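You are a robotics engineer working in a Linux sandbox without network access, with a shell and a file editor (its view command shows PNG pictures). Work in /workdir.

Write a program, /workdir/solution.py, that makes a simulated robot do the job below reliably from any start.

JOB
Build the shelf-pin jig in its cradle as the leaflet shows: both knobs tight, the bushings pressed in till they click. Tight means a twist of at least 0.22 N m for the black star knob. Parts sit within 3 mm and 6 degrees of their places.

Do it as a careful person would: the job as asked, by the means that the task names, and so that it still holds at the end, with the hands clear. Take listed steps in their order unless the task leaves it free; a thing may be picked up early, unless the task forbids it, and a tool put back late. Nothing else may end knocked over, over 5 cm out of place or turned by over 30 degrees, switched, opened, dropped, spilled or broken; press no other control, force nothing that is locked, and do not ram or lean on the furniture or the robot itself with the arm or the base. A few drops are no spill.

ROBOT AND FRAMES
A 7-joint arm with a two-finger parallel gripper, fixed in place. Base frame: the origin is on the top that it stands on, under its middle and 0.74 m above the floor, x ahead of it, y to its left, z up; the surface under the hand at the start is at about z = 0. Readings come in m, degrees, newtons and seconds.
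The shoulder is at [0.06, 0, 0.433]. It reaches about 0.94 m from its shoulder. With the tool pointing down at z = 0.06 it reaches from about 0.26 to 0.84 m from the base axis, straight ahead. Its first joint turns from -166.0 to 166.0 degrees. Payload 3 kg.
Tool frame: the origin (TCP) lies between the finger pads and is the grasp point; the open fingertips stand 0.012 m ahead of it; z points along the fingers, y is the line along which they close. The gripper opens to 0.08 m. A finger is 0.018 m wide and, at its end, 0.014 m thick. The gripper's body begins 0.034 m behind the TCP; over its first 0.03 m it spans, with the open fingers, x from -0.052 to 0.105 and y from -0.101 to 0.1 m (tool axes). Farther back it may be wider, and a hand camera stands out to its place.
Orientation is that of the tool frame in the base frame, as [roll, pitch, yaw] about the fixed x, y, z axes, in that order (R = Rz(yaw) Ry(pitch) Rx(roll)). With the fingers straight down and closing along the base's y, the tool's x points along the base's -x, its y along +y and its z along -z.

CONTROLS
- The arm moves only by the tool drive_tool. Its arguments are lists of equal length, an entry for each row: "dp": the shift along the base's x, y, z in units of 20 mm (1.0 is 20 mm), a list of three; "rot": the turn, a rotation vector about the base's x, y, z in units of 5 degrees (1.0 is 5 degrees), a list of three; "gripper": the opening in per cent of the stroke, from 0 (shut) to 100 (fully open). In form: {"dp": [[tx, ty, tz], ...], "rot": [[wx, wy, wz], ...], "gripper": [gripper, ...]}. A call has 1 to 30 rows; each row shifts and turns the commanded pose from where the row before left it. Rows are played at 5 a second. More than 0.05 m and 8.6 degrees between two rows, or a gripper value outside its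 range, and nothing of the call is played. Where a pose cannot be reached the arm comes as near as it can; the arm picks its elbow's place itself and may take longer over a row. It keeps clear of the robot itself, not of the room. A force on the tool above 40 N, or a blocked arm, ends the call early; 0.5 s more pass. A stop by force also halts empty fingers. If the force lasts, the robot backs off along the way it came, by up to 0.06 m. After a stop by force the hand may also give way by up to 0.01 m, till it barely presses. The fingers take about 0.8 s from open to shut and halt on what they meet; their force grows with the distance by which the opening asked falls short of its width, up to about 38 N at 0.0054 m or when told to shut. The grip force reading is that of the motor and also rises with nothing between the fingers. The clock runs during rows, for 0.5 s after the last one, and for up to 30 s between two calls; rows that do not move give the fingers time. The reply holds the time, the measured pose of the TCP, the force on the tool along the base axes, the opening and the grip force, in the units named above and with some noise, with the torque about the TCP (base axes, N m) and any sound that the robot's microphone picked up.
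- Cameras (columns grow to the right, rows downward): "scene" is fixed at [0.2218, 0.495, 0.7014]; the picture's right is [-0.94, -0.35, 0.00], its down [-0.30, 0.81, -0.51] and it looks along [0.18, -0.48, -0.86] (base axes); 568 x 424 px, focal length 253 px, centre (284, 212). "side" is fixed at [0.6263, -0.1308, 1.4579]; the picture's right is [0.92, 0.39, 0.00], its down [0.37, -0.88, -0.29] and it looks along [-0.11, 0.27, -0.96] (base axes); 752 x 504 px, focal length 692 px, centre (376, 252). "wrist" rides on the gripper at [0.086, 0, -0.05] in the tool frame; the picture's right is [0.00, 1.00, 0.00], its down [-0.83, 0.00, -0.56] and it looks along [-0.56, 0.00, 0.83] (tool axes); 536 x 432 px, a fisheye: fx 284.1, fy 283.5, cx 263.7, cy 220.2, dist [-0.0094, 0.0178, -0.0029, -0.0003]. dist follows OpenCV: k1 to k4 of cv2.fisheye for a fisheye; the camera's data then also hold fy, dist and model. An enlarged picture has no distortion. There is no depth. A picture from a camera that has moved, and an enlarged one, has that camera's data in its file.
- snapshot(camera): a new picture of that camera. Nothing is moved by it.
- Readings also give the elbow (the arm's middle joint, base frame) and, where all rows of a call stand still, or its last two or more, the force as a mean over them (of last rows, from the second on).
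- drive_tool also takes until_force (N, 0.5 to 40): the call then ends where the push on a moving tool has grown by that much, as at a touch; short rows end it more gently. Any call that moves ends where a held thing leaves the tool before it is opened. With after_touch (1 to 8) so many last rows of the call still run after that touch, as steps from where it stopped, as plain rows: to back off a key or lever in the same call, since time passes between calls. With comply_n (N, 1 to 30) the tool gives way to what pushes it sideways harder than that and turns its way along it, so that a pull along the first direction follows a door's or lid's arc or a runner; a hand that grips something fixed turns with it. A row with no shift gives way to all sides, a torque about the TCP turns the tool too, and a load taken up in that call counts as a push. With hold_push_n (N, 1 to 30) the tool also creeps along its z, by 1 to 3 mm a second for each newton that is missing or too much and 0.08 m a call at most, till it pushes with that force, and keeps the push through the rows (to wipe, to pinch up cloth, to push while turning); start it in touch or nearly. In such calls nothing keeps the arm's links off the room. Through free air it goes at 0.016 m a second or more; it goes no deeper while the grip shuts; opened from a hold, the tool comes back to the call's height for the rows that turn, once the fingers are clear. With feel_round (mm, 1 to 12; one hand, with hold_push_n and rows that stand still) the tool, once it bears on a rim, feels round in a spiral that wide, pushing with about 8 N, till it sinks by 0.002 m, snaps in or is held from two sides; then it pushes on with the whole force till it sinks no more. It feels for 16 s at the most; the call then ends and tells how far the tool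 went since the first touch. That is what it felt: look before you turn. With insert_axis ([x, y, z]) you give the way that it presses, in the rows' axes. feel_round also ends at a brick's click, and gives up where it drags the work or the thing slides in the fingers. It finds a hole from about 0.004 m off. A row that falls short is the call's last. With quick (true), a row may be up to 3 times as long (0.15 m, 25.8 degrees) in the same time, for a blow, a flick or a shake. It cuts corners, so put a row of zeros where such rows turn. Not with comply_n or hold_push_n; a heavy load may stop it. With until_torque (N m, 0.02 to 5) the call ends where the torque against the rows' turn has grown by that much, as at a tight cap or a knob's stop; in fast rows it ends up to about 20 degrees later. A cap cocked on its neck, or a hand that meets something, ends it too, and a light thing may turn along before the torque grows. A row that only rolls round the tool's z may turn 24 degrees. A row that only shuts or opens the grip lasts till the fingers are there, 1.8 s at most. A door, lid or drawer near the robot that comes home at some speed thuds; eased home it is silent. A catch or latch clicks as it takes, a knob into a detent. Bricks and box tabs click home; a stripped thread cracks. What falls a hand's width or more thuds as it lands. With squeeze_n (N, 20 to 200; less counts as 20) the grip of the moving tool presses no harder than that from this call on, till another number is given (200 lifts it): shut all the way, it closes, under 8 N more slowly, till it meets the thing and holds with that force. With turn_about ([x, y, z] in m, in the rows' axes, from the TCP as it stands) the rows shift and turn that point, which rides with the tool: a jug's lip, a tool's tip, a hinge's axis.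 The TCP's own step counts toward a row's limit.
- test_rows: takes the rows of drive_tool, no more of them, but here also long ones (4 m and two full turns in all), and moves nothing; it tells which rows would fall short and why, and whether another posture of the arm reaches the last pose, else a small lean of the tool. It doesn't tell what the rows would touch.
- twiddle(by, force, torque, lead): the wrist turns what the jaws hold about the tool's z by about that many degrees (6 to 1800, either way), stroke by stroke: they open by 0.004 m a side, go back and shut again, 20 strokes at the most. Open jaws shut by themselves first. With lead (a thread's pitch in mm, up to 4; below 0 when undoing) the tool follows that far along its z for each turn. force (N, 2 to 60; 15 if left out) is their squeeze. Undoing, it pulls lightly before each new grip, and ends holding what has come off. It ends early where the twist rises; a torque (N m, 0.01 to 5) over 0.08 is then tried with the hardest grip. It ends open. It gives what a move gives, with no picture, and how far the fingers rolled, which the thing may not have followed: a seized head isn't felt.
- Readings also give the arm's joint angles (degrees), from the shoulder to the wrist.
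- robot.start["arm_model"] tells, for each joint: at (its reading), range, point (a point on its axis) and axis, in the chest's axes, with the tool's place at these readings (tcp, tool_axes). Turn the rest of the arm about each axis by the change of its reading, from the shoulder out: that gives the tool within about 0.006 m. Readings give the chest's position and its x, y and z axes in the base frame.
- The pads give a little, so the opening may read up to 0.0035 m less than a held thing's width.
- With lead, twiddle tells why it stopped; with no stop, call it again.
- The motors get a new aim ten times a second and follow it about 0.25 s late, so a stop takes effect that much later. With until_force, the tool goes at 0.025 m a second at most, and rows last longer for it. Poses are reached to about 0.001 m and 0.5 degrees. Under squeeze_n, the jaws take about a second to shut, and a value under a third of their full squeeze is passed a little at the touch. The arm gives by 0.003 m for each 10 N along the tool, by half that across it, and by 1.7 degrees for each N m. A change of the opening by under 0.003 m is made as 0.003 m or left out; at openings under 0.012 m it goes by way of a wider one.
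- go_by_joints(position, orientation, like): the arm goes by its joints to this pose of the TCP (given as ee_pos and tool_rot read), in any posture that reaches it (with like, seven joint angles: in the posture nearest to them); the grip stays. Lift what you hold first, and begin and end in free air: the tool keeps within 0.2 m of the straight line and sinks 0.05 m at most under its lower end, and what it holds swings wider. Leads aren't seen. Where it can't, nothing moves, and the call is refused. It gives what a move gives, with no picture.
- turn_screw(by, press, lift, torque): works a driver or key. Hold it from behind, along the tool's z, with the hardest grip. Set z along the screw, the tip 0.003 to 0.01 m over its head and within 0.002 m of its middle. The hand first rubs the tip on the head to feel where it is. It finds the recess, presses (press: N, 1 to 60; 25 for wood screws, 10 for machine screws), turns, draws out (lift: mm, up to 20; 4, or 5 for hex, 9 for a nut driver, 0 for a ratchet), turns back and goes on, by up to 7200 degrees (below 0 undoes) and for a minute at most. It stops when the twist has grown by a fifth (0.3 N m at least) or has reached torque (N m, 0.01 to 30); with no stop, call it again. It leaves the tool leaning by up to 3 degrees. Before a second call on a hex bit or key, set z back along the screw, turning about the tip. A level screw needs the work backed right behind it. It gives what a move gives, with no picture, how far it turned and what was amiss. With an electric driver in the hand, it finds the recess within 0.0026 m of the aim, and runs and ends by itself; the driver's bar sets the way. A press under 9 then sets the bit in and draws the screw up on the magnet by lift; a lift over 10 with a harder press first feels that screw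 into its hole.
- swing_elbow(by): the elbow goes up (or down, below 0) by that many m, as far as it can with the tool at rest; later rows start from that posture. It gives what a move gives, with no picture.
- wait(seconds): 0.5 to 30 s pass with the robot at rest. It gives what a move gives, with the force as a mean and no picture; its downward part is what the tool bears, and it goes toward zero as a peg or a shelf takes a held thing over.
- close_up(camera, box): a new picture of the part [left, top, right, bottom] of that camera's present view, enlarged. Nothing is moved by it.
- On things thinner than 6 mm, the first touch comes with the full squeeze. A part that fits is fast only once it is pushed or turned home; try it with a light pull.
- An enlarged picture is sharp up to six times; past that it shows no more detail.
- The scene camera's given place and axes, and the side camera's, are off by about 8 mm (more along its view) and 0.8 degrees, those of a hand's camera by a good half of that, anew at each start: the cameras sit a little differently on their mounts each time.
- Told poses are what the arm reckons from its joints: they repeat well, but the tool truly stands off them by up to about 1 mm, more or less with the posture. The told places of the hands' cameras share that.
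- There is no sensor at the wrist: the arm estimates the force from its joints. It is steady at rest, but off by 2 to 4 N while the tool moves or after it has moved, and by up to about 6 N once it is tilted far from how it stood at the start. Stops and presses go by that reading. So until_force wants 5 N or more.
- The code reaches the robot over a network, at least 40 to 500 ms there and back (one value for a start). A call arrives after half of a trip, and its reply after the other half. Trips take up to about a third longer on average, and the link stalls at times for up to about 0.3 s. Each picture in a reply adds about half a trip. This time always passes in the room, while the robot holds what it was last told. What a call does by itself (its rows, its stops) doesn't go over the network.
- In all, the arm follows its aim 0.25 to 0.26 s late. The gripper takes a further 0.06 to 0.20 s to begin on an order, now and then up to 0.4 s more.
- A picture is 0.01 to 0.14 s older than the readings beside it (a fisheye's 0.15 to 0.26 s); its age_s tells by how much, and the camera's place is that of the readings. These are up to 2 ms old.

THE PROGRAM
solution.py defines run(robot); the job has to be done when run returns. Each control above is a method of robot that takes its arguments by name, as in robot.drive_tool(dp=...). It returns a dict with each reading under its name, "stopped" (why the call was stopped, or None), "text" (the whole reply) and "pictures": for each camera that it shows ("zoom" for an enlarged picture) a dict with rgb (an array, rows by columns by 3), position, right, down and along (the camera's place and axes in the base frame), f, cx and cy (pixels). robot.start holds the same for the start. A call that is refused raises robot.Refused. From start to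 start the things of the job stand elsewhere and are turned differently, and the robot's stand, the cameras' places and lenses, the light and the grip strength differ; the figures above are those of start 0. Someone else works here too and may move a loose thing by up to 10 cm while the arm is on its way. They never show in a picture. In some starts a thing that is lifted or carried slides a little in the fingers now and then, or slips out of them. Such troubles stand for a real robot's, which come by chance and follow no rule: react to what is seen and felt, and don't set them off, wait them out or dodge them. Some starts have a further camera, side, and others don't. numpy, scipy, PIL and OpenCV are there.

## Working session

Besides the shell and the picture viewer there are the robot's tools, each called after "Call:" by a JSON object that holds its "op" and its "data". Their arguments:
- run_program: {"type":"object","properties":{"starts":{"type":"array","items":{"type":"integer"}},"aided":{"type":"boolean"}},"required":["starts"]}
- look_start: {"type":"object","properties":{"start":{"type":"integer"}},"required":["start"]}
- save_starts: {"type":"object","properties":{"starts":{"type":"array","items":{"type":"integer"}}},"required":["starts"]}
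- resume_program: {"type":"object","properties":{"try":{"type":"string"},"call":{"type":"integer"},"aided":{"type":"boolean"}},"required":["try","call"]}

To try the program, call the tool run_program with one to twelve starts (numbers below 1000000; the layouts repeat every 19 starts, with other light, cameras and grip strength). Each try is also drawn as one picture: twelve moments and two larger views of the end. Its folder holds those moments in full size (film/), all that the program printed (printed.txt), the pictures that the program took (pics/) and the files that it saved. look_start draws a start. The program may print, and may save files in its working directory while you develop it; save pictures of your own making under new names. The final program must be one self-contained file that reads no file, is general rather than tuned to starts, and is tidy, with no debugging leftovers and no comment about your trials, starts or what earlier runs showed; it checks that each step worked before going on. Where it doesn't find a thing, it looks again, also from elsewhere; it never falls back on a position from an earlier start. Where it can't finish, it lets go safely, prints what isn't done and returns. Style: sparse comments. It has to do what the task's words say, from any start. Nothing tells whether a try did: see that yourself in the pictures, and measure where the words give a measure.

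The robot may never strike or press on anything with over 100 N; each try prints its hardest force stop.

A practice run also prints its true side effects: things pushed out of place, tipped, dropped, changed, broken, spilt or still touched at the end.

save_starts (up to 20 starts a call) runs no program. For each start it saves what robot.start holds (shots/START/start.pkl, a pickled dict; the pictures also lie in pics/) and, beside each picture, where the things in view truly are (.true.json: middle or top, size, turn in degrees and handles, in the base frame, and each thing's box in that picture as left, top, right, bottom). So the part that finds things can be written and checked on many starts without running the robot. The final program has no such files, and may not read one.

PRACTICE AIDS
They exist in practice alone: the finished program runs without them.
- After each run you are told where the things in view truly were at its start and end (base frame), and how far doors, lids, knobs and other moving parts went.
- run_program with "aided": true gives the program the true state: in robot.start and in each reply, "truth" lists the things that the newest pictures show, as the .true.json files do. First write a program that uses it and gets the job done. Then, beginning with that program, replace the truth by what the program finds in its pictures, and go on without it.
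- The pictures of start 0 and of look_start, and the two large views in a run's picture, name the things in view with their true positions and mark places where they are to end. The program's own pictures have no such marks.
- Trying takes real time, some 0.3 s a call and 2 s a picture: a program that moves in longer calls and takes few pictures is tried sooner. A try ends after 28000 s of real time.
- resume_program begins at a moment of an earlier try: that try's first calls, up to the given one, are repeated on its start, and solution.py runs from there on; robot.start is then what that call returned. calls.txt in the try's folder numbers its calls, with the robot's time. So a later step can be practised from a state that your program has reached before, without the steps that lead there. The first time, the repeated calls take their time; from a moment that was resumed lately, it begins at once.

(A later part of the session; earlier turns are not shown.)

```bash
cd /workdir && ls && wc -l src/*.py && cat build.py ed.py && cat src/a_geometry.py src/b_arm_model.py
```

```text
build.py
dev
ed.py
he0.npy
m1.png
m2.png
m3.png
m4.png
mont.py
ortho.py
pics
runs
shots
show.py
solution.py
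src
start0
truth.py
  134 src/a_geometry.py
   85 src/b_arm_model.py
  291 src/c_vision.py
  216 src/d_shapes.py
  174 src/e_scene.py
  124 src/e_z_parts.py
  188 src/f_arm.py
  203 src/g_survey.py
  198 src/h_handling.py
   88 src/i_job.py
 1701 total
import sys,glob
def build(extra=(),out='/workdir/solution.py'):
    s=''.join(open(f).read() for f in sorted(glob.glob('/workdir/src/*.py')))
    for f in extra: s+='\n'+open(f).read()
    open(out,'w').write(s)
if __name__=='__main__':
    build(sys.argv[1:]); build((),'/workdir/dev/sol.py')
def sub(f,*pairs):
    import glob
    f=f if '/' in f else glob.glob(f'/workdir/src/*{f}*.py')[0]
    s=open(f).read()
    for a,b in pairs:
        if isinstance(a,tuple):
            i=s.index(a[0]); j=s.index(a[1],i) if a[1] else len(s); s=s[:i]+b+s[j:]
        else:
            if a not in s: print('MISSING',f,a[:70])
            s=s.replace(a,b)
    open(f,'w').write(s)
"""Builds the shelf-pin jig: fence, guide plate, washers, knobs, bushings, index pin."""
import functools
import heapq
import itertools
from collections import namedtuple

import cv2
import numpy as np
from scipy import ndimage
from scipy.spatial.transform import Rotation

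MM = 0.001
UP = np.array([0.0, 0.0, 1.0])
DOWN = np.diag([-1.0, 1.0, -1.0])


class Trouble(Exception):
    """A step did not work out."""


# ---------------------------------------------------------------- geometry

def norm(v):
    return np.linalg.norm(v, axis=-1)


def unit(v):
    v = np.asarray(v, float)
    return v / (norm(v)[..., None] + 1e-12)


def about(axis, degrees):
    a = np.radians(degrees)
    m = np.zeros(np.shape(a) + (3, 3))
    i, j = (axis + 1) % 3, (axis + 2) % 3
    m[..., axis, axis] = 1
    m[..., i, i] = m[..., j, j] = np.cos(a)
    m[..., j, i], m[..., i, j] = np.sin(a), -np.sin(a)
    return m


def turn(vector):
    return cv2.Rodrigues(np.asarray(vector, float))[0]


def turn_of(matrix):
    return Rotation.from_matrix(matrix).as_rotvec()


def angle(a, b):
    return np.degrees(np.arctan2(norm(np.cross(a, b)), np.sum(np.multiply(a, b), -1)))


def swing(a, b):
    """The shortest turn from direction a to direction b."""
    axis = np.cross(a, b)
    if norm(axis) < 1e-9:
        axis = np.cross(a, [1.0, 0.1, 0.0])
    return turn(unit(axis) * np.radians(angle(a, b)))


def bearing(v):
    return np.degrees(np.arctan2(v[1], v[0]))


def heading(degrees):
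    return about(2, degrees)[..., 0]


def tool_axes(yaw, pitch=0.0, lean=0.0):
    """Fingers down; the camera looks toward yaw, and pitch lifts the camera's side."""
    return about(2, yaw) @ DOWN @ about(1, pitch) @ about(0, lean)


class Pose(namedtuple("Pose", "R p")):
    def __matmul__(self, other):
        return Pose(self.R @ other.R, self.R @ other.p + self.p)

    def __call__(self, points):
        return np.asarray(points) @ self.R.T + self.p

    def local(self, points):
        return (np.asarray(points) - self.p) @ self.R

    def inverse(self):
        return Pose(self.R.T, -self.p @ self.R)

    def moved(self, shift):
        return Pose(self.R, self.p + shift)

    def lifted(self, height):
        return self.moved(UP * height)

    @property
    def yaw(self):
        return bearing(self.R[:, 0])

    @property
    def axis(self):
        return self.R[:, 2]

    @property
    def tilt(self):
        return angle(self.axis, UP)


def level(x, y, z, yaw=0.0):
    return Pose(about(2, yaw), np.array([x, y, z], float))


def between(a, b, share):
    return Pose(turn(turn_of(b.R @ a.R.T) * share) @ a.R, a.p + (b.p - a.p) * share)


def cheapest(options, surcharge):
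    """Yields the options (cost, item) by cost plus surcharge, which is None for what won't do."""
    heap = [(cost, k, False, item) for k, (cost, item) in enumerate(options)]
    heapq.heapify(heap)
    while heap:
        cost, k, judged, item = heapq.heappop(heap)
        if judged:
            yield item
        elif (extra := surcharge(item)) is not None:
            heapq.heappush(heap, (cost + extra, k, True, item))


def in_box(points, box, margin=0.0):
    low, high = box
    return np.all((points > low - margin) & (points < high + margin), axis=-1)


def box_mm(x0, x1, y0, y1, z0, z1):
    return np.sort([[x0, y0, z0], [x1, y1, z1]], axis=0) * MM

# ---------------------------------------------------------------- the arm's build

SHOULDER = np.array([0.06, 0.0, 0.433])
UPPER_ARM, FOREARM, CRANK, WRIST_CRANK, HAND_LENGTH = 0.316, 0.384, 0.0825, 0.088, 0.207
JOINT_LOW = np.array([-164.0, -99, -164, 6, -164, -33, -209])
JOINT_HIGH = np.array([164.0, 99, 164, 174, 164, 179, 119])
STROKE = 80 * MM
STAND = box_mm(-197, 152, -127, 222, 70, 101)


def forward(joints):
    """The tool's pose, and balls (x, y, z, radius) round the elbow, forearm and wrist."""
    upper = about(2, joints[0]) @ about(1, joints[1]) @ about(2, joints[2])
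    elbow = Pose(upper @ about(1, joints[3]), SHOULDER + upper @ [CRANK, 0, UPPER_ARM])
    wrist = Pose(elbow.R @ about(2, joints[4]), elbow([-CRANK, 0, FOREARM]))
    head = wrist.R @ about(1, joints[5])
    tool = Pose(head @ about(2, joints[6]), wrist.p + head @ [-WRIST_CRANK, 0, HAND_LENGTH])
    centres = np.r_[elbow([[0, 0.05, 0], [0, -0.05, 0], [-CRANK, 0, 0.08]]),
                    wrist([[0, 0, -0.22], [0, 0.04, -0.15], [0, 0.07, -0.08], [0, 0.07, 0], [0, 0.01, 0]])]
    return tool, np.c_[centres, np.full(len(centres), 0.07)]


def postures(tool, step=3.0):
    """Every set of joint angles that reaches the pose, over a sweep of the last joint."""
    q7 = np.arange(JOINT_LOW[6] + 1, JOINT_HIGH[6], step)
    head = tool.R @ about(2, -q7)
    span = SHOULDER - (tool.p - tool.axis * HAND_LENGTH + head[:, :, 0] * WRIST_CRANK)
    a, b = np.hypot(UPPER_ARM, CRANK), np.hypot(FOREARM, CRANK)
    cos4 = (norm(span) ** 2 - a * a - b * b) / (2 * a * b)
    q4 = np.degrees(np.arccos(np.clip(cos4, -1, 1)) + np.arctan(CRANK / UPPER_ARM) + np.arctan(CRANK / FOREARM))
    from_forearm = about(1, -q4) @ [-CRANK, 0, -UPPER_ARM] - [-CRANK, 0, FOREARM]
    from_head = np.einsum("nij,ni->nj", head, span)
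    sin5 = -from_head[:, 1] / from_forearm[:, 0]
    ok = (abs(cos4) < 1) & (abs(sin5) < 1)
    q4, q7, head, u, v, sin5 = (x[ok] for x in (q4, q7, head, from_forearm, from_head, sin5))
    found = []
    for q5 in np.degrees([np.arcsin(sin5), np.pi - np.arcsin(sin5)]):
        q6 = np.degrees(np.arctan2(u[:, 0] * np.cos(np.radians(q5)), u[:, 2]) - np.arctan2(v[:, 0], v[:, 2]))
        m = head @ about(1, -q6) @ about(2, -q5) @ about(1, -q4)
        for s in (1, -1):
            first = np.degrees([np.arctan2(s * m[:, 1, 2], s * m[:, 0, 2]), s * np.arccos(np.clip(m[:, 2, 2], -1, 1)),
                                np.arctan2(s * m[:, 2, 1], -s * m[:, 2, 0])])
            found.append(np.stack([*first, q4, q5, q6, q7], 1))
    middle = (JOINT_LOW + JOINT_HIGH) / 2
    joints = (np.concatenate(found) - middle + 180) % 360 - 180 + middle
    return joints[joint_room(joints).min(1) > 3]


def joint_room(joints):
    return np.minimum(joints - JOINT_LOW, JOINT_HIGH - joints)


def strain(joints):
    """How awkward postures are: near a limit, stretched out, or twisted."""
    limits = (np.maximum(0, 20 - joint_room(joints)) ** 2).sum(-1) / 60
    stretched = np.maximum(0, 50 - joints[..., 3]) ** 2 / 100
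    return limits + stretched + (joints[..., 2] / 60) ** 2 + (joints[..., 4] / 90) ** 2


def skin(box, spacing, radius=0.0):
    """Balls that cover a box's faces."""
    axes = [np.linspace(a, b, int(np.ceil((b - a) / (spacing * MM))) + 1) for a, b in box.T]
    points = np.array(list(itertools.product(*axes)))
    points = points[~in_box(points, box, -1e-6)]
    return np.c_[points, np.full(len(points), radius * MM)]


def placed(balls, pose):
    return np.c_[pose(balls[:, :3]), balls[:, 3]]


FINGER = np.r_[skin(box_mm(-9, 9, 0, 14, -8, 12), 5), skin(box_mm(-10, 10, 4, 21, -14, -14), 7),
               skin(box_mm(-11, 11, 0, 27, -30, -21), 11)]
PALM = np.r_[
    skin(box_mm(-19, 19, -101, 101, -100, -35), 13, 4),
    skin(box_mm(-52, -25, -16, 16, -78, -44), 11, 2),
    placed(skin(box_mm(-12, 12, -13, 13, -24, 0), 12, 3), Pose(about(1, -34), np.array([0.086, 0, -0.05]))),
    np.array([[0, 0, -130, 52], [0, 0, -180, 58], [0, 0, -230, 60], [0, -60, -130, 36], [0, 80, -105, 22]]) * MM]


def hand(*openings):
    fingers = [(FINGER + [0, opening / 2, 0, 0]) * [1, side, 1, 1] for opening in openings for side in (1, -1)]
    return np.concatenate([*fingers, PALM])
```

```bash
cd /workdir && cat src/c_vision.py src/d_shapes.py
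```

```text
# ---------------------------------------------------------------- pictures

TABLE_RGB = np.array([122.0, 90.0, 68.0])
# Colour directions in which the inside of an edge exceeds its outside.
ANY = np.zeros(3)
BRIGHT = unit([1, 1, 1])
DARK = -BRIGHT
BLUISH = unit([-1, -0.1, 1])
REDDISH = unit([1, -0.8, -0.4])
BRASSY = unit([1, 0.6, -0.6])
SOOTY = unit([-1, -0.5, 0.2])


class Eye:
    """What is known of the hand camera: its mount, its error, its colour cast."""

    def __init__(self, picture, tool):
        self.lens = picture
        self.mounts = []
        self.error = np.zeros(6)
        self.gain = np.ones(3)
        self.note(picture, tool)

    def note(self, picture, tool):
        axes = np.stack([picture["right"], picture["down"], picture["along"]], 1)
        told = Pose(Rotation.from_matrix(axes).as_matrix(), np.array(picture["position"], float))
        mount = tool.inverse() @ told
        self.mounts.append(np.r_[mount.p, turn_of(mount.R)])
        mean = np.median(self.mounts, 0) if len(self.mounts) < 4 else np.mean(self.mounts[1:], 0)
        self.told_mount = Pose(turn(mean[3:]), mean[:3])
        return told

    @property
    def offset(self):
        return Pose(turn(self.error[3:]), self.error[:3])

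    @property
    def mount(self):
        return self.told_mount @ self.offset


class View:
    def __init__(self, picture, eye, told, opening):
        self.eye, self.told, self.opening = eye, told, opening
        self.rgb = picture["rgb"]
        self.height, self.width = self.rgb.shape[:2]
        self.f = np.array([picture["f"], picture.get("fy", picture["f"])])
        self.centre = np.array([picture["cx"], picture["cy"]]) - 0.5
        self.dist = picture["dist"] if picture.get("model") == "fisheye" else None

    @property
    def camera(self):
        return self.told @ self.eye.offset

    @property
    def tool(self):
        return self.told @ self.eye.told_mount.inverse()

    @functools.lru_cache(maxsize=40)
    def blurred(self, blur):
        return cv2.GaussianBlur(self.rgb.astype(np.float32), (0, 0), blur)

    def _spread(self, t):
        return np.polyval([*self.dist[::-1], 1], t * t)

    def pixels(self, local):
        xy, z = local[..., :2], local[..., 2:]
        if self.dist is None:
            return self.centre + self.f * xy / np.maximum(z, 1e-4)
        r = norm(xy)[..., None] + 1e-12
        t = np.minimum(np.arctan2(r, z), 1.4)
        return self.centre + self.f * xy / r * t * self._spread(t)

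    def project(self, points):
        return self.pixels(self.camera.local(points))

    def rays(self, pixels):
        xy = (np.asarray(pixels, float) - self.centre) / self.f
        r = norm(xy)[..., None] + 1e-12
        t = np.arctan(r)
        if self.dist is not None:
            for _ in range(5):
                t = r / self._spread(t)
        return np.concatenate([xy / r * np.sin(t), np.cos(t)], -1) @ self.camera.R.T

    def on_plane(self, pixels, z):
        rays, origin = self.rays(pixels), self.camera.p
        return origin + rays * ((z - origin[2]) / np.minimum(rays[..., 2], -1e-3))[..., None]

    def shows(self, points, margin=1.0 * MM):
        """Which points lie in the picture, not behind the hand or the robot's stand."""
        uv = self.project(points)
        ok = np.all((uv > 3) & (uv < [self.width - 4, self.height - 4]), -1)
        if self.dist is not None:
            ok &= norm((uv - self.centre) / self.f) < 1.04
        origin = self.eye.mount.p
        ray = self.tool.local(points) - origin
        for x in (10.5 * MM, 0.0, -10.5 * MM):
            share = (x - origin[0]) / np.minimum(ray[..., 0], -1e-6)
            y = abs(origin[1] + share * ray[..., 1]) - self.opening / 2
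            z = origin[2] + share * ray[..., 2]
            outer = np.interp(z, [-25 * MM, -4 * MM], [29 * MM, 15.5 * MM])
            finger = (y > -margin) & (y < outer + margin) & (z < 12.5 * MM + margin)
            ok &= ~((share < 1) & (finger | (z < -26 * MM)))
        origin = self.camera.p
        for z in STAND[0][2], STAND[1][2]:
            share = (z - origin[2]) / np.minimum(points[..., 2] - origin[2], -1e-6)
            ok &= ~((share < 1) & in_box(origin + (points - origin) * share[..., None], STAND, 5 * MM))
        return ok

    def sample(self, pixels, blur=0.6):
        image = self.blurred(0.6 * 1.5 ** round(np.log(blur / 0.6) / np.log(1.5)))
        return self.eye.gain * cv2.remap(image, pixels.astype(np.float32), None, cv2.INTER_LINEAR,
                                         borderMode=cv2.BORDER_REPLICATE)


def ramp(value, low, high):
    return np.clip((value - low) / (high - low), 0, 1)


def colours(rgb):
    """How much each pixel looks like each material, from 0 to 1."""
    r, g, b = np.moveaxis(np.log((rgb + 8) / (TABLE_RGB + 8)), -1, 0)
    light, warmth, yellow = (r + g) / 2, r - b, 2 * g - r - b
    wood = ramp(yellow + 0.15 * np.maximum(light, 0), 0.07, 0.16)
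    blue, red = ramp(warmth, -0.68, -0.85), ramp(r - g, 0.2, 0.4)
    grey = ramp(warmth, -0.15, -0.35) * (1 - blue) * (1 - red)
    black = ramp(light, -0.6, -0.9) * (1 - blue) * (1 - red)
    return {"wood": wood * (1 - blue) * ramp(warmth, -0.35, -0.25), "blue": blue, "red": red, "grey": grey,
            "black": black, "white": grey * ramp(light, 0.1, 0.35),
            "table": 1 - np.maximum.reduce([wood, blue, red, black, ramp(warmth, -0.1, -0.22)])}


FAINT = 0.04
Edges = namedtuple("Edges", "point along out tint")
Fit = namedtuple("Fit", "pose score")


def join(parts):
    return Edges(*(np.concatenate(column) for column in zip(*parts)))


def select(edges, keep):
    return Edges(*(column[keep] for column in edges))


def edge_set(point, along, out, tint):
    return Edges(*(np.broadcast_to(a, point.shape) for a in (point, along, out, tint)))


def circle(radius, z, tint, x=0.0, y=0.0, count=32):
    out = heading(np.arange(count) * 360 / count)
    return edge_set((out * radius + [x, y, z]) * MM, np.cross(UP, out), out, tint)


def segment(a, b, out, tint, spacing=4.0):
    a, b = np.array(a, float), np.array(b, float)
    count = max(3, int(norm(b - a) / spacing))
    share = (np.arange(count)[:, None] + 0.5) / count
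    return edge_set((a + (b - a) * share) * MM, unit(b - a), unit(out), tint)


def outline(corners, z, tint, spacing=4.0):
    """The edges of a level polygon whose corners run anticlockwise."""
    corners = np.c_[corners, np.full(len(corners), z)]
    return join(segment(a, b, np.cross(b - a, UP), tint, spacing)
                for a, b in zip(corners, np.roll(corners, -1, 0)))


def rectangle(x0, x1, y0, y1, z, tint, spacing=4.0):
    return outline([(x0, y0), (x1, y0), (x1, y1), (x0, y1)], z, tint, spacing)


def flanks(radius, z0, z1, tint, camera, x=0.0, y=0.0, spacing=1.0):
    """The two sides of an upright cylinder as seen from the camera."""
    toward = camera / MM - [x, y, 0]
    spread = np.degrees(np.arccos(min(0.99, radius / (norm(toward[:2]) + 1e-9))))
    outs = heading(bearing(toward) + np.array([spread, -spread]))
    return join(segment(out * radius + [x, y, z0], out * radius + [x, y, z1], out, tint, spacing)
                for out in outs)


def edge_response(view, uv, normal, tint, step, half):
    """Edge strength along each normal, at 2 * half + 1 places."""
    offsets = np.arange(-half - 1, half + 2) * step
    line = uv[:, None] + offsets[:, None] * normal[:, None]
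    apart = max(2.0, 1.5 * step)
    side = normal[:, None, ::-1] * [1, -1] * apart
    colour = view.sample(np.concatenate([line - side, line, line + side], 1), max(0.6, 0.7 * step))
    lines = colour.reshape(len(uv), 3, -1, 3)
    colour, askew = lines.mean(1), norm(lines[:, 0, 1:-1] - lines[:, 2, 1:-1]) * step / apart
    fall = colour[:, :-2] - colour[:, 2:]
    directed = np.einsum("nmc,nc->nm", fall, tint)
    strength = np.where(tint.any(1)[:, None], directed, norm(fall))
    strength = np.maximum(strength - 1.5 * askew, 0)
    return strength / (colour.mean((1, 2))[:, None] + 40) / min(1.0, step)


def search_edges(view, shape, pose, reach, behind=(), half=12):
    """The shape's visible edges, their response profiles and how they move with the pose."""
    camera = view.camera
    edges = shape.visible(pose.local(camera.p))
    edges = select(edges, view.shows(pose(edges.point)))
    for thing in behind:
        edges = select(edges, ~thing.shape.hides(thing.pose.local(pose(edges.point)), thing.pose.local(camera.p)))
    if len(edges.point) < 8:
        return None
    relative = camera.inverse() @ pose
    local = relative(edges.point)
    uv = view.pixels(local)
    slope = np.stack([view.pixels(local + e * 1e-5) - uv for e in np.eye(3)], -1) / 1e-5
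    tangent = np.einsum("nij,nj->ni", slope, edges.along @ relative.R.T)
    normal = unit(tangent[:, ::-1] * [1, -1])
    gradient = np.einsum("ni,nij->nj", normal, slope)
    sign = np.where(np.sum(gradient * (edges.out @ relative.R.T), 1) < 0, -1, 1)[:, None]
    normal, gradient = normal * sign, gradient * sign
    scale = np.median(norm(gradient))
    step = max(0.5, reach * scale / half)
    world = gradient @ camera.R.T
    jacobian = np.c_[world, np.cross(edges.point @ pose.R.T, world), -gradient, np.cross(gradient, local)]
    return edge_response(view, uv, normal, edges.tint, step, half), jacobian / step, step / view.f[0]


def nearest_peaks(response, expected, width):
    """Each profile's best peak near the expected place, and its weight."""
    half = response.shape[1] // 2
    before, here, after = response[:, :-2], response[:, 1:-1], response[:, 2:]
    place = np.arange(1 - half, half) + 0.5 * (before - after) / np.minimum(before - 2 * here + after, -1e-9)
    peak = (here >= before) & (here > after) & (here > FAINT / 6)
    worth = np.where(peak, here / (here + FAINT) / (1 + ((place - expected[:, None]) / width) ** 2), 0)
    rows, best = np.arange(len(response)), worth.argmax(1)
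    return np.where(peak[rows, best], place[rows, best], 0), worth[rows, best]


def best_shift(found, slack, reach):
    """The rigid shift, within reach, that brings the most edges onto responses."""
    axes = [np.linspace(-reach, reach, 13) if s > reach / 8 else [0.0] for s in slack[:3]]
    if len(found) == 1 and all(len(a) > 1 for a in axes):
        axes[2] = [0.0]
    shifts = np.array(list(itertools.product(*axes)))
    total = -0.02 * norm(shifts) / reach
    for response, jacobian, _ in found:
        half = response.shape[1] // 2
        wide = ndimage.maximum_filter1d(response, 3, axis=1)
        wide = np.pad(wide / (wide + FAINT), ((0, 0), (1, 1)))
        index = np.clip(np.rint(jacobian[:, :3] @ shifts.T).astype(int) + half + 1, 0, 2 * half + 2)
        total = total + np.take_along_axis(wide, index, 1).mean(0) / len(found)
    return shifts[total.argmax()]


def fit(shape, pose, views, reaches, slack, eye_slack=None, view_slack=0.1 * MM, behind=()):
    """Moves the pose till the shape's edges lie on those in the views.

    slack is the leeway along and about the base axes (mm, degrees). With eye_slack the
    camera's error is found too. Edges that the things in behind hide are left out."""
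    as_si = np.repeat([MM, np.radians(1)], 3)
    leeway = np.r_[np.multiply(slack, as_si), np.multiply(eye_slack or 0, as_si), np.full(3 * len(views), view_slack)]
    total, score = np.zeros(len(leeway)), 0.0
    for stage, reach in enumerate(reaches):
        found = {}
        for k, view in enumerate(views):
            result = search_edges(view, shape, pose.moved(total[12 + 3 * k:15 + 3 * k]), reach * MM, behind)
            if result:
                found[k] = result
        if not found:
            return Fit(pose, 0.0)
        response = np.concatenate([r for r, _, _ in found.values()])
        steps = np.concatenate([np.full(len(r), s) for r, _, s in found.values()])
        jacobian = np.zeros((len(response), len(leeway)))
        row = 0
        for k, (r, j, _) in found.items():
            jacobian[row:row + len(r), :12] = j
            jacobian[row:row + len(r), 12 + 3 * k:15 + 3 * k] = j[:, :3]
            row += len(r)
        change = np.zeros(len(leeway))
        if stage == 0 and eye_slack is None:
            change[:3] = best_shift(list(found.values()), leeway, reach * MM * 0.8)
        scaled = jacobian * leeway
        for width in (5, 4, 3, 3, 2, 2):
            place, worth = nearest_peaks(response, jacobian @ change, width)
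            weight = worth ** 2 / (0.5 + (0.002 / steps) ** 2)
            normal = scaled.T @ (scaled * weight[:, None]) + np.eye(len(leeway))
            change = leeway * np.linalg.solve(normal, scaled.T @ (weight * place) - total / np.maximum(leeway, 1e-12))
        total += change
        pose = Pose(turn(change[3:6]) @ pose.R, pose.p + change[:3])
        if eye_slack is not None:
            views[0].eye.error = views[0].eye.error + change[6:12]
        score = nearest_peaks(response, jacobian @ change, np.maximum(2, 0.002 / steps)[:, None])[1].mean()
    return Fit(pose, score)

# ---------------------------------------------------------------- the things' shapes (mm)

class Shape:
    """The solid as boxes and upright cylinders (x, y, radius, z0, z1), and the edges to look for.

    marks are its pieces that could be taken for a small part. A loose part is held at
    grip_height, which then lies grip_depth ahead of the TCP."""
    name = ""
    boxes = ()
    cylinders = ()
    fixed_edges = None
    marks = None

    def __init__(self):
        self.rounds = np.reshape(self.cylinders, (-1, 5)) * MM
        hulls = [*self.boxes, *([[x - r, y - r, z0], [x + r, y + r, z1]] for x, y, r, z0, z1 in self.rounds)]
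        self.bounds = np.array([np.min(hulls, (0, 1)), np.max(hulls, (0, 1))])
        rims = [circle(r, z, ANY, x, y, 16).point for x, y, r, *ends in self.cylinders for z in ends]
        self.points = np.concatenate([skin(box, 12)[:, :3] for box in self.boxes] + rims)
        self.marks = [self.points] if self.marks is None else self.marks
        self.balls = np.c_[self.points, np.zeros(len(self.points))]

    def edges(self, camera):
        return self.fixed_edges

    def distance(self, points):
        beyond = [np.maximum(low - points, points - high) for low, high in self.boxes]
        x, y, z = np.moveaxis(points, -1, 0)
        beyond += [np.stack([np.hypot(x - cx, y - cy) - r, np.maximum(z0 - z, z - z1)], -1)
                   for cx, cy, r, z0, z1 in self.rounds]
        return np.min([norm(np.maximum(b, 0)) + np.minimum(b.max(-1), 0) for b in beyond], 0)

    def contains(self, points, margin=0.0):
        inside = np.zeros(points.shape[:-1], bool)
        for box in self.boxes:
            inside |= in_box(points, box, margin)
        x, y, z = np.moveaxis(points, -1, 0)
        for cx, cy, radius, z0, z1 in self.rounds:
            inside |= (np.hypot(x - cx, y - cy) < radius + margin) & (z > z0 - margin) & (z < z1 + margin)
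        return inside

    def hides(self, points, camera):
        steps = SIGHT_STEPS.reshape((-1,) + (1,) * points.ndim)
        return self.contains(points + steps * unit(camera - points), -0.3 * MM).any(0)

    def visible(self, camera):
        edges = self.edges(camera)
        return select(edges, ~self.hides(edges.point, camera))


SIGHT_STEPS = np.geomspace(0.8, 45, 14) * MM


class Cradle(Shape):
    name = "cradle"
    boxes = [box_mm(-170, 170, -50, 50, 0, 12)] + [
        box_mm(s * x0, s * x1, *rest) for s in (-1, 1) for x0, x1, *rest in
        [(102.2, 132.2, -34.7, -8.7, 12, 38), (110, 158.3, -4.2, 7.3, 12, 23.3),
         (110, 158.3, 30.4, 41.9, 12, 23.3), (140.5, 158.3, -4.2, 41.9, 12, 23.3)]]
    screws = [circle(3.7, 12.2, BLUISH, x, -36, 20) for x in (-155, 0, 155)]
    marks = [screw.point for screw in screws]
    fixed_edges = join(
        [rectangle(-170, 170, -50, 50, 12, BRIGHT)]
        + screws
        + [rectangle(x - 15, x + 15, -34.7, -8.7, 37.8, BRIGHT) for x in (-117.2, 117.2)])


class Board(Shape):
    marks = ()

    def __init__(self, name, x, y, z):
        self.name, self.boxes = name, [box_mm(-x / 2, x / 2, -y / 2, y / 2, 0, z)]
        self.fixed_edges = rectangle(-x / 2, x / 2, -y / 2, y / 2, z, BRIGHT, 6)
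        super().__init__()


class Rest(Shape):
    name, marks = "plate rest", ()
    boxes = [box_mm(-78, 78, -7, 7, 0, 12), box_mm(-78, -62, -40, 40, 0, 12), box_mm(62, 78, -40, 40, 0, 12)]
    half = np.array([(62, -7), (62, -40), (78, -40), (78, 40), (62, 40), (62, 7)])
    fixed_edges = outline(np.r_[half, -half], 12, BRIGHT)


class Leaflet(Shape):
    """An easel; its origin is the middle of its front foot."""
    name, marks = "leaflet", ()
    boxes = [box_mm(-210, 210, 0, 193, 0, 265)]
    slope = np.array([0, 152, 263])
    face = unit(np.cross([1, 0, 0], slope))
    fixed_edges = join([segment([-210, 0, 0], [210, 0, 0], -slope, BRIGHT, 8),
                        segment([-210, 0, 0], slope + [-210, 0, 0], [-1, 0, 0], BRIGHT, 8),
                        segment([210, 0, 0], slope + [210, 0, 0], [1, 0, 0], BRIGHT, 8)])

    def distance(self, points):
        return np.maximum(super().distance(points), points @ self.face) - 4 * MM

    def contains(self, points, margin=0.0):
        return super().contains(points, margin) & (points @ self.face < margin)

    def hides(self, points, camera):
        return np.zeros(points.shape[:-1], bool)

    def covers(self, points, camera):
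        """Whether the sight lines to the points pass through the easel."""
        share = (camera @ self.face) / ((camera - points) @ self.face + 1e-12)
        crossing = camera + (points - camera) * share[..., None]
        return (share > 0) & (share < 1) & in_box(crossing, self.bounds, 8 * MM) | in_box(points, self.bounds, 6 * MM)


class Fence(Shape):
    name = "fence"
    width, grip_height, grip_depth = 22 * MM, 5 * MM, 1.5 * MM
    studs = (-118, 118)
    boxes = [box_mm(-140, 140, -11, 11, -13, 13)]
    cylinders = [(x, 0, 4, 13, 39) for x in studs]
    marks = [np.r_[circle(5, 13, ANY, x).point, circle(5, 40, ANY, x).point] for x in studs]
    fixed_edges = join([rectangle(-139.5, 139.5, -10.5, 10.5, 13, BRIGHT)]
                       + [circle(3, 40, ANY, x, 0, 12) for x in studs])

    def edges(self, camera):
        return join([self.fixed_edges] + [flanks(4, 14, 38, BLUISH, camera, x, spacing=2) for x in self.studs])


class Plate(Shape):
    name = "guide plate"
    width, grip_height, grip_depth = 58 * MM, 0.0, 7 * MM
    stud_holes = [(-118, 18), (118, 18)]
    bushing_holes = [(x, -16) for x in (-80, -48, -16, 16, 48)]
    pin_hole = (80, -16)
    boxes = [box_mm(-140, 140, -29, 29, -6, 6)]
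    fixed_edges = join([rectangle(-140, 140, -29, 29, 6, BLUISH, 6), circle(11, 6, REDDISH, *pin_hole, 24)]
                       + [circle(6.5, 6, DARK, *hole, 16) for hole in bushing_holes]
                       + [circle(5, 6, DARK, *hole, 12) for hole in stud_holes])


class Turned(Shape):
    """A round part: rims as (radius, z, tint) and sides as (radius, z0, z1, tint)."""
    rims = sides = ()
    spins = (0,)

    def __init__(self):
        self.cylinders = self.cylinders or [(0, 0, radius, z0, z1) for radius, z0, z1, _ in self.sides]
        self.fixed_edges = join(circle(*rim) for rim in self.rims)
        super().__init__()

    def edges(self, camera):
        return join([self.fixed_edges] + [flanks(*side, camera, spacing=1.5) for side in self.sides])


class Washer(Turned):
    name = "washer"
    rims = [(11, 2.4, BRIGHT), (11, -2.6, ANY), (5, 3, DARK)]
    sides = [(11, -3, 3, BLUISH)]
    width, grip_height, grip_depth = 22 * MM, 0.0, 7.5 * MM


class Bushing(Turned):
    name = "bushing"
    rims = [(9, 11, ANY), (9.85, 10.15, ANY), (4.45, 11, ANY), (3.2, 9.4, DARK), (9.8, 0.4, ANY), (5.95, -9.3, ANY),
            (4.42, -11, ANY), (3.2, -11, ANY)]
    sides = [(9.9, 0.5, 10, ANY), (6, -9.3, 0, ANY)]
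    width, grip_height, grip_depth = 20 * MM, 5.5 * MM, 8 * MM
    cylinders = [(0, 0, 10, 0, 10), (0, 0, 9, 9, 11), (0, 0, 6, -9.5, 1), (0, 0, 4.6, -11, -9)]

    def contains(self, points, margin=0.0):
        countersink = norm(points[..., :2]) < points[..., 2] - 6.5 * MM
        return super().contains(points, margin) & ~countersink


class Pin(Turned):
    name = "index pin"
    width, grip_height, grip_depth = 16 * MM, 6 * MM, 2.5 * MM
    rims = [(7.92, 16.7, REDDISH), (7.95, -5, REDDISH)]
    sides = [(8, 13, 17.5, REDDISH), (6.7, -1, 13, REDDISH), (8, -6, -1, REDDISH), (3.1, -18, -6, ANY)]


class Knob(Turned):
    name = "knob"
    width, grip_height, grip_depth = 35 * MM, 5 * MM, 5.5 * MM
    rims = [(5.85, 11.6, BRASSY), (4.55, 11.6, -BRASSY), (5.9, -11, BRASSY), (4.55, -11, -BRASSY), (8.8, -10.8, SOOTY)]
    sides = [(17.8, -1, 11, SOOTY), (9, -11, -1, SOOTY)]
    spins = range(0, 72, 12)

    @staticmethod
    def lobe(degrees):
        return 15.2 + 2.7 * np.cos(np.radians(5 * degrees))

    def __init__(self):
        super().__init__()
        degrees = np.arange(360.0)
        self.rim = heading(degrees) * self.lobe(degrees)[:, None]
        along = unit(np.roll(self.rim, -1, 0) - np.roll(self.rim, 1, 0))
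        self.out = np.cross(along, UP)
        self.fixed_edges = join([self.fixed_edges] + [
            select(edge_set((self.rim - 0.3 * self.out + z * UP) * MM, along, self.out, tint), slice(0, None, 6))
            for z, tint in ((10.7, ANY), (-0.7, ANY))])

    def edges(self, camera):
        facing = np.sum(self.out * (camera / MM - self.rim), 1) > 0
        turns = np.flatnonzero(facing != np.roll(facing, 1))
        return join([self.fixed_edges, flanks(*self.sides[1], camera, spacing=1.5)]
                    + [segment(self.rim[k], self.rim[k] + 10 * UP, self.out[k], SOOTY, 2) for k in turns
                       if self.lobe(k) > 15])

    def contains(self, points, margin=0.0):
        x, y, z = np.moveaxis(points, -1, 0) / MM
        margin = margin / MM
        radius = np.where(z > -1 - margin, self.lobe(bearing((x, y))), 9)
        return (np.hypot(x, y) < radius + margin) & (abs(z) < 11 + margin)


CRADLE, REST, LEAFLET, FENCE, PLATE = Cradle(), Rest(), Leaflet(), Fence(), Plate()
BUSHING_HOLDER, KNOB_HOLDER = Board("bushing holder", 180, 130, 18), Board("knob holder", 260, 80, 18)
WASHER, BUSHING, PIN, KNOB = Washer(), Bushing(), Pin(), Knob()
```

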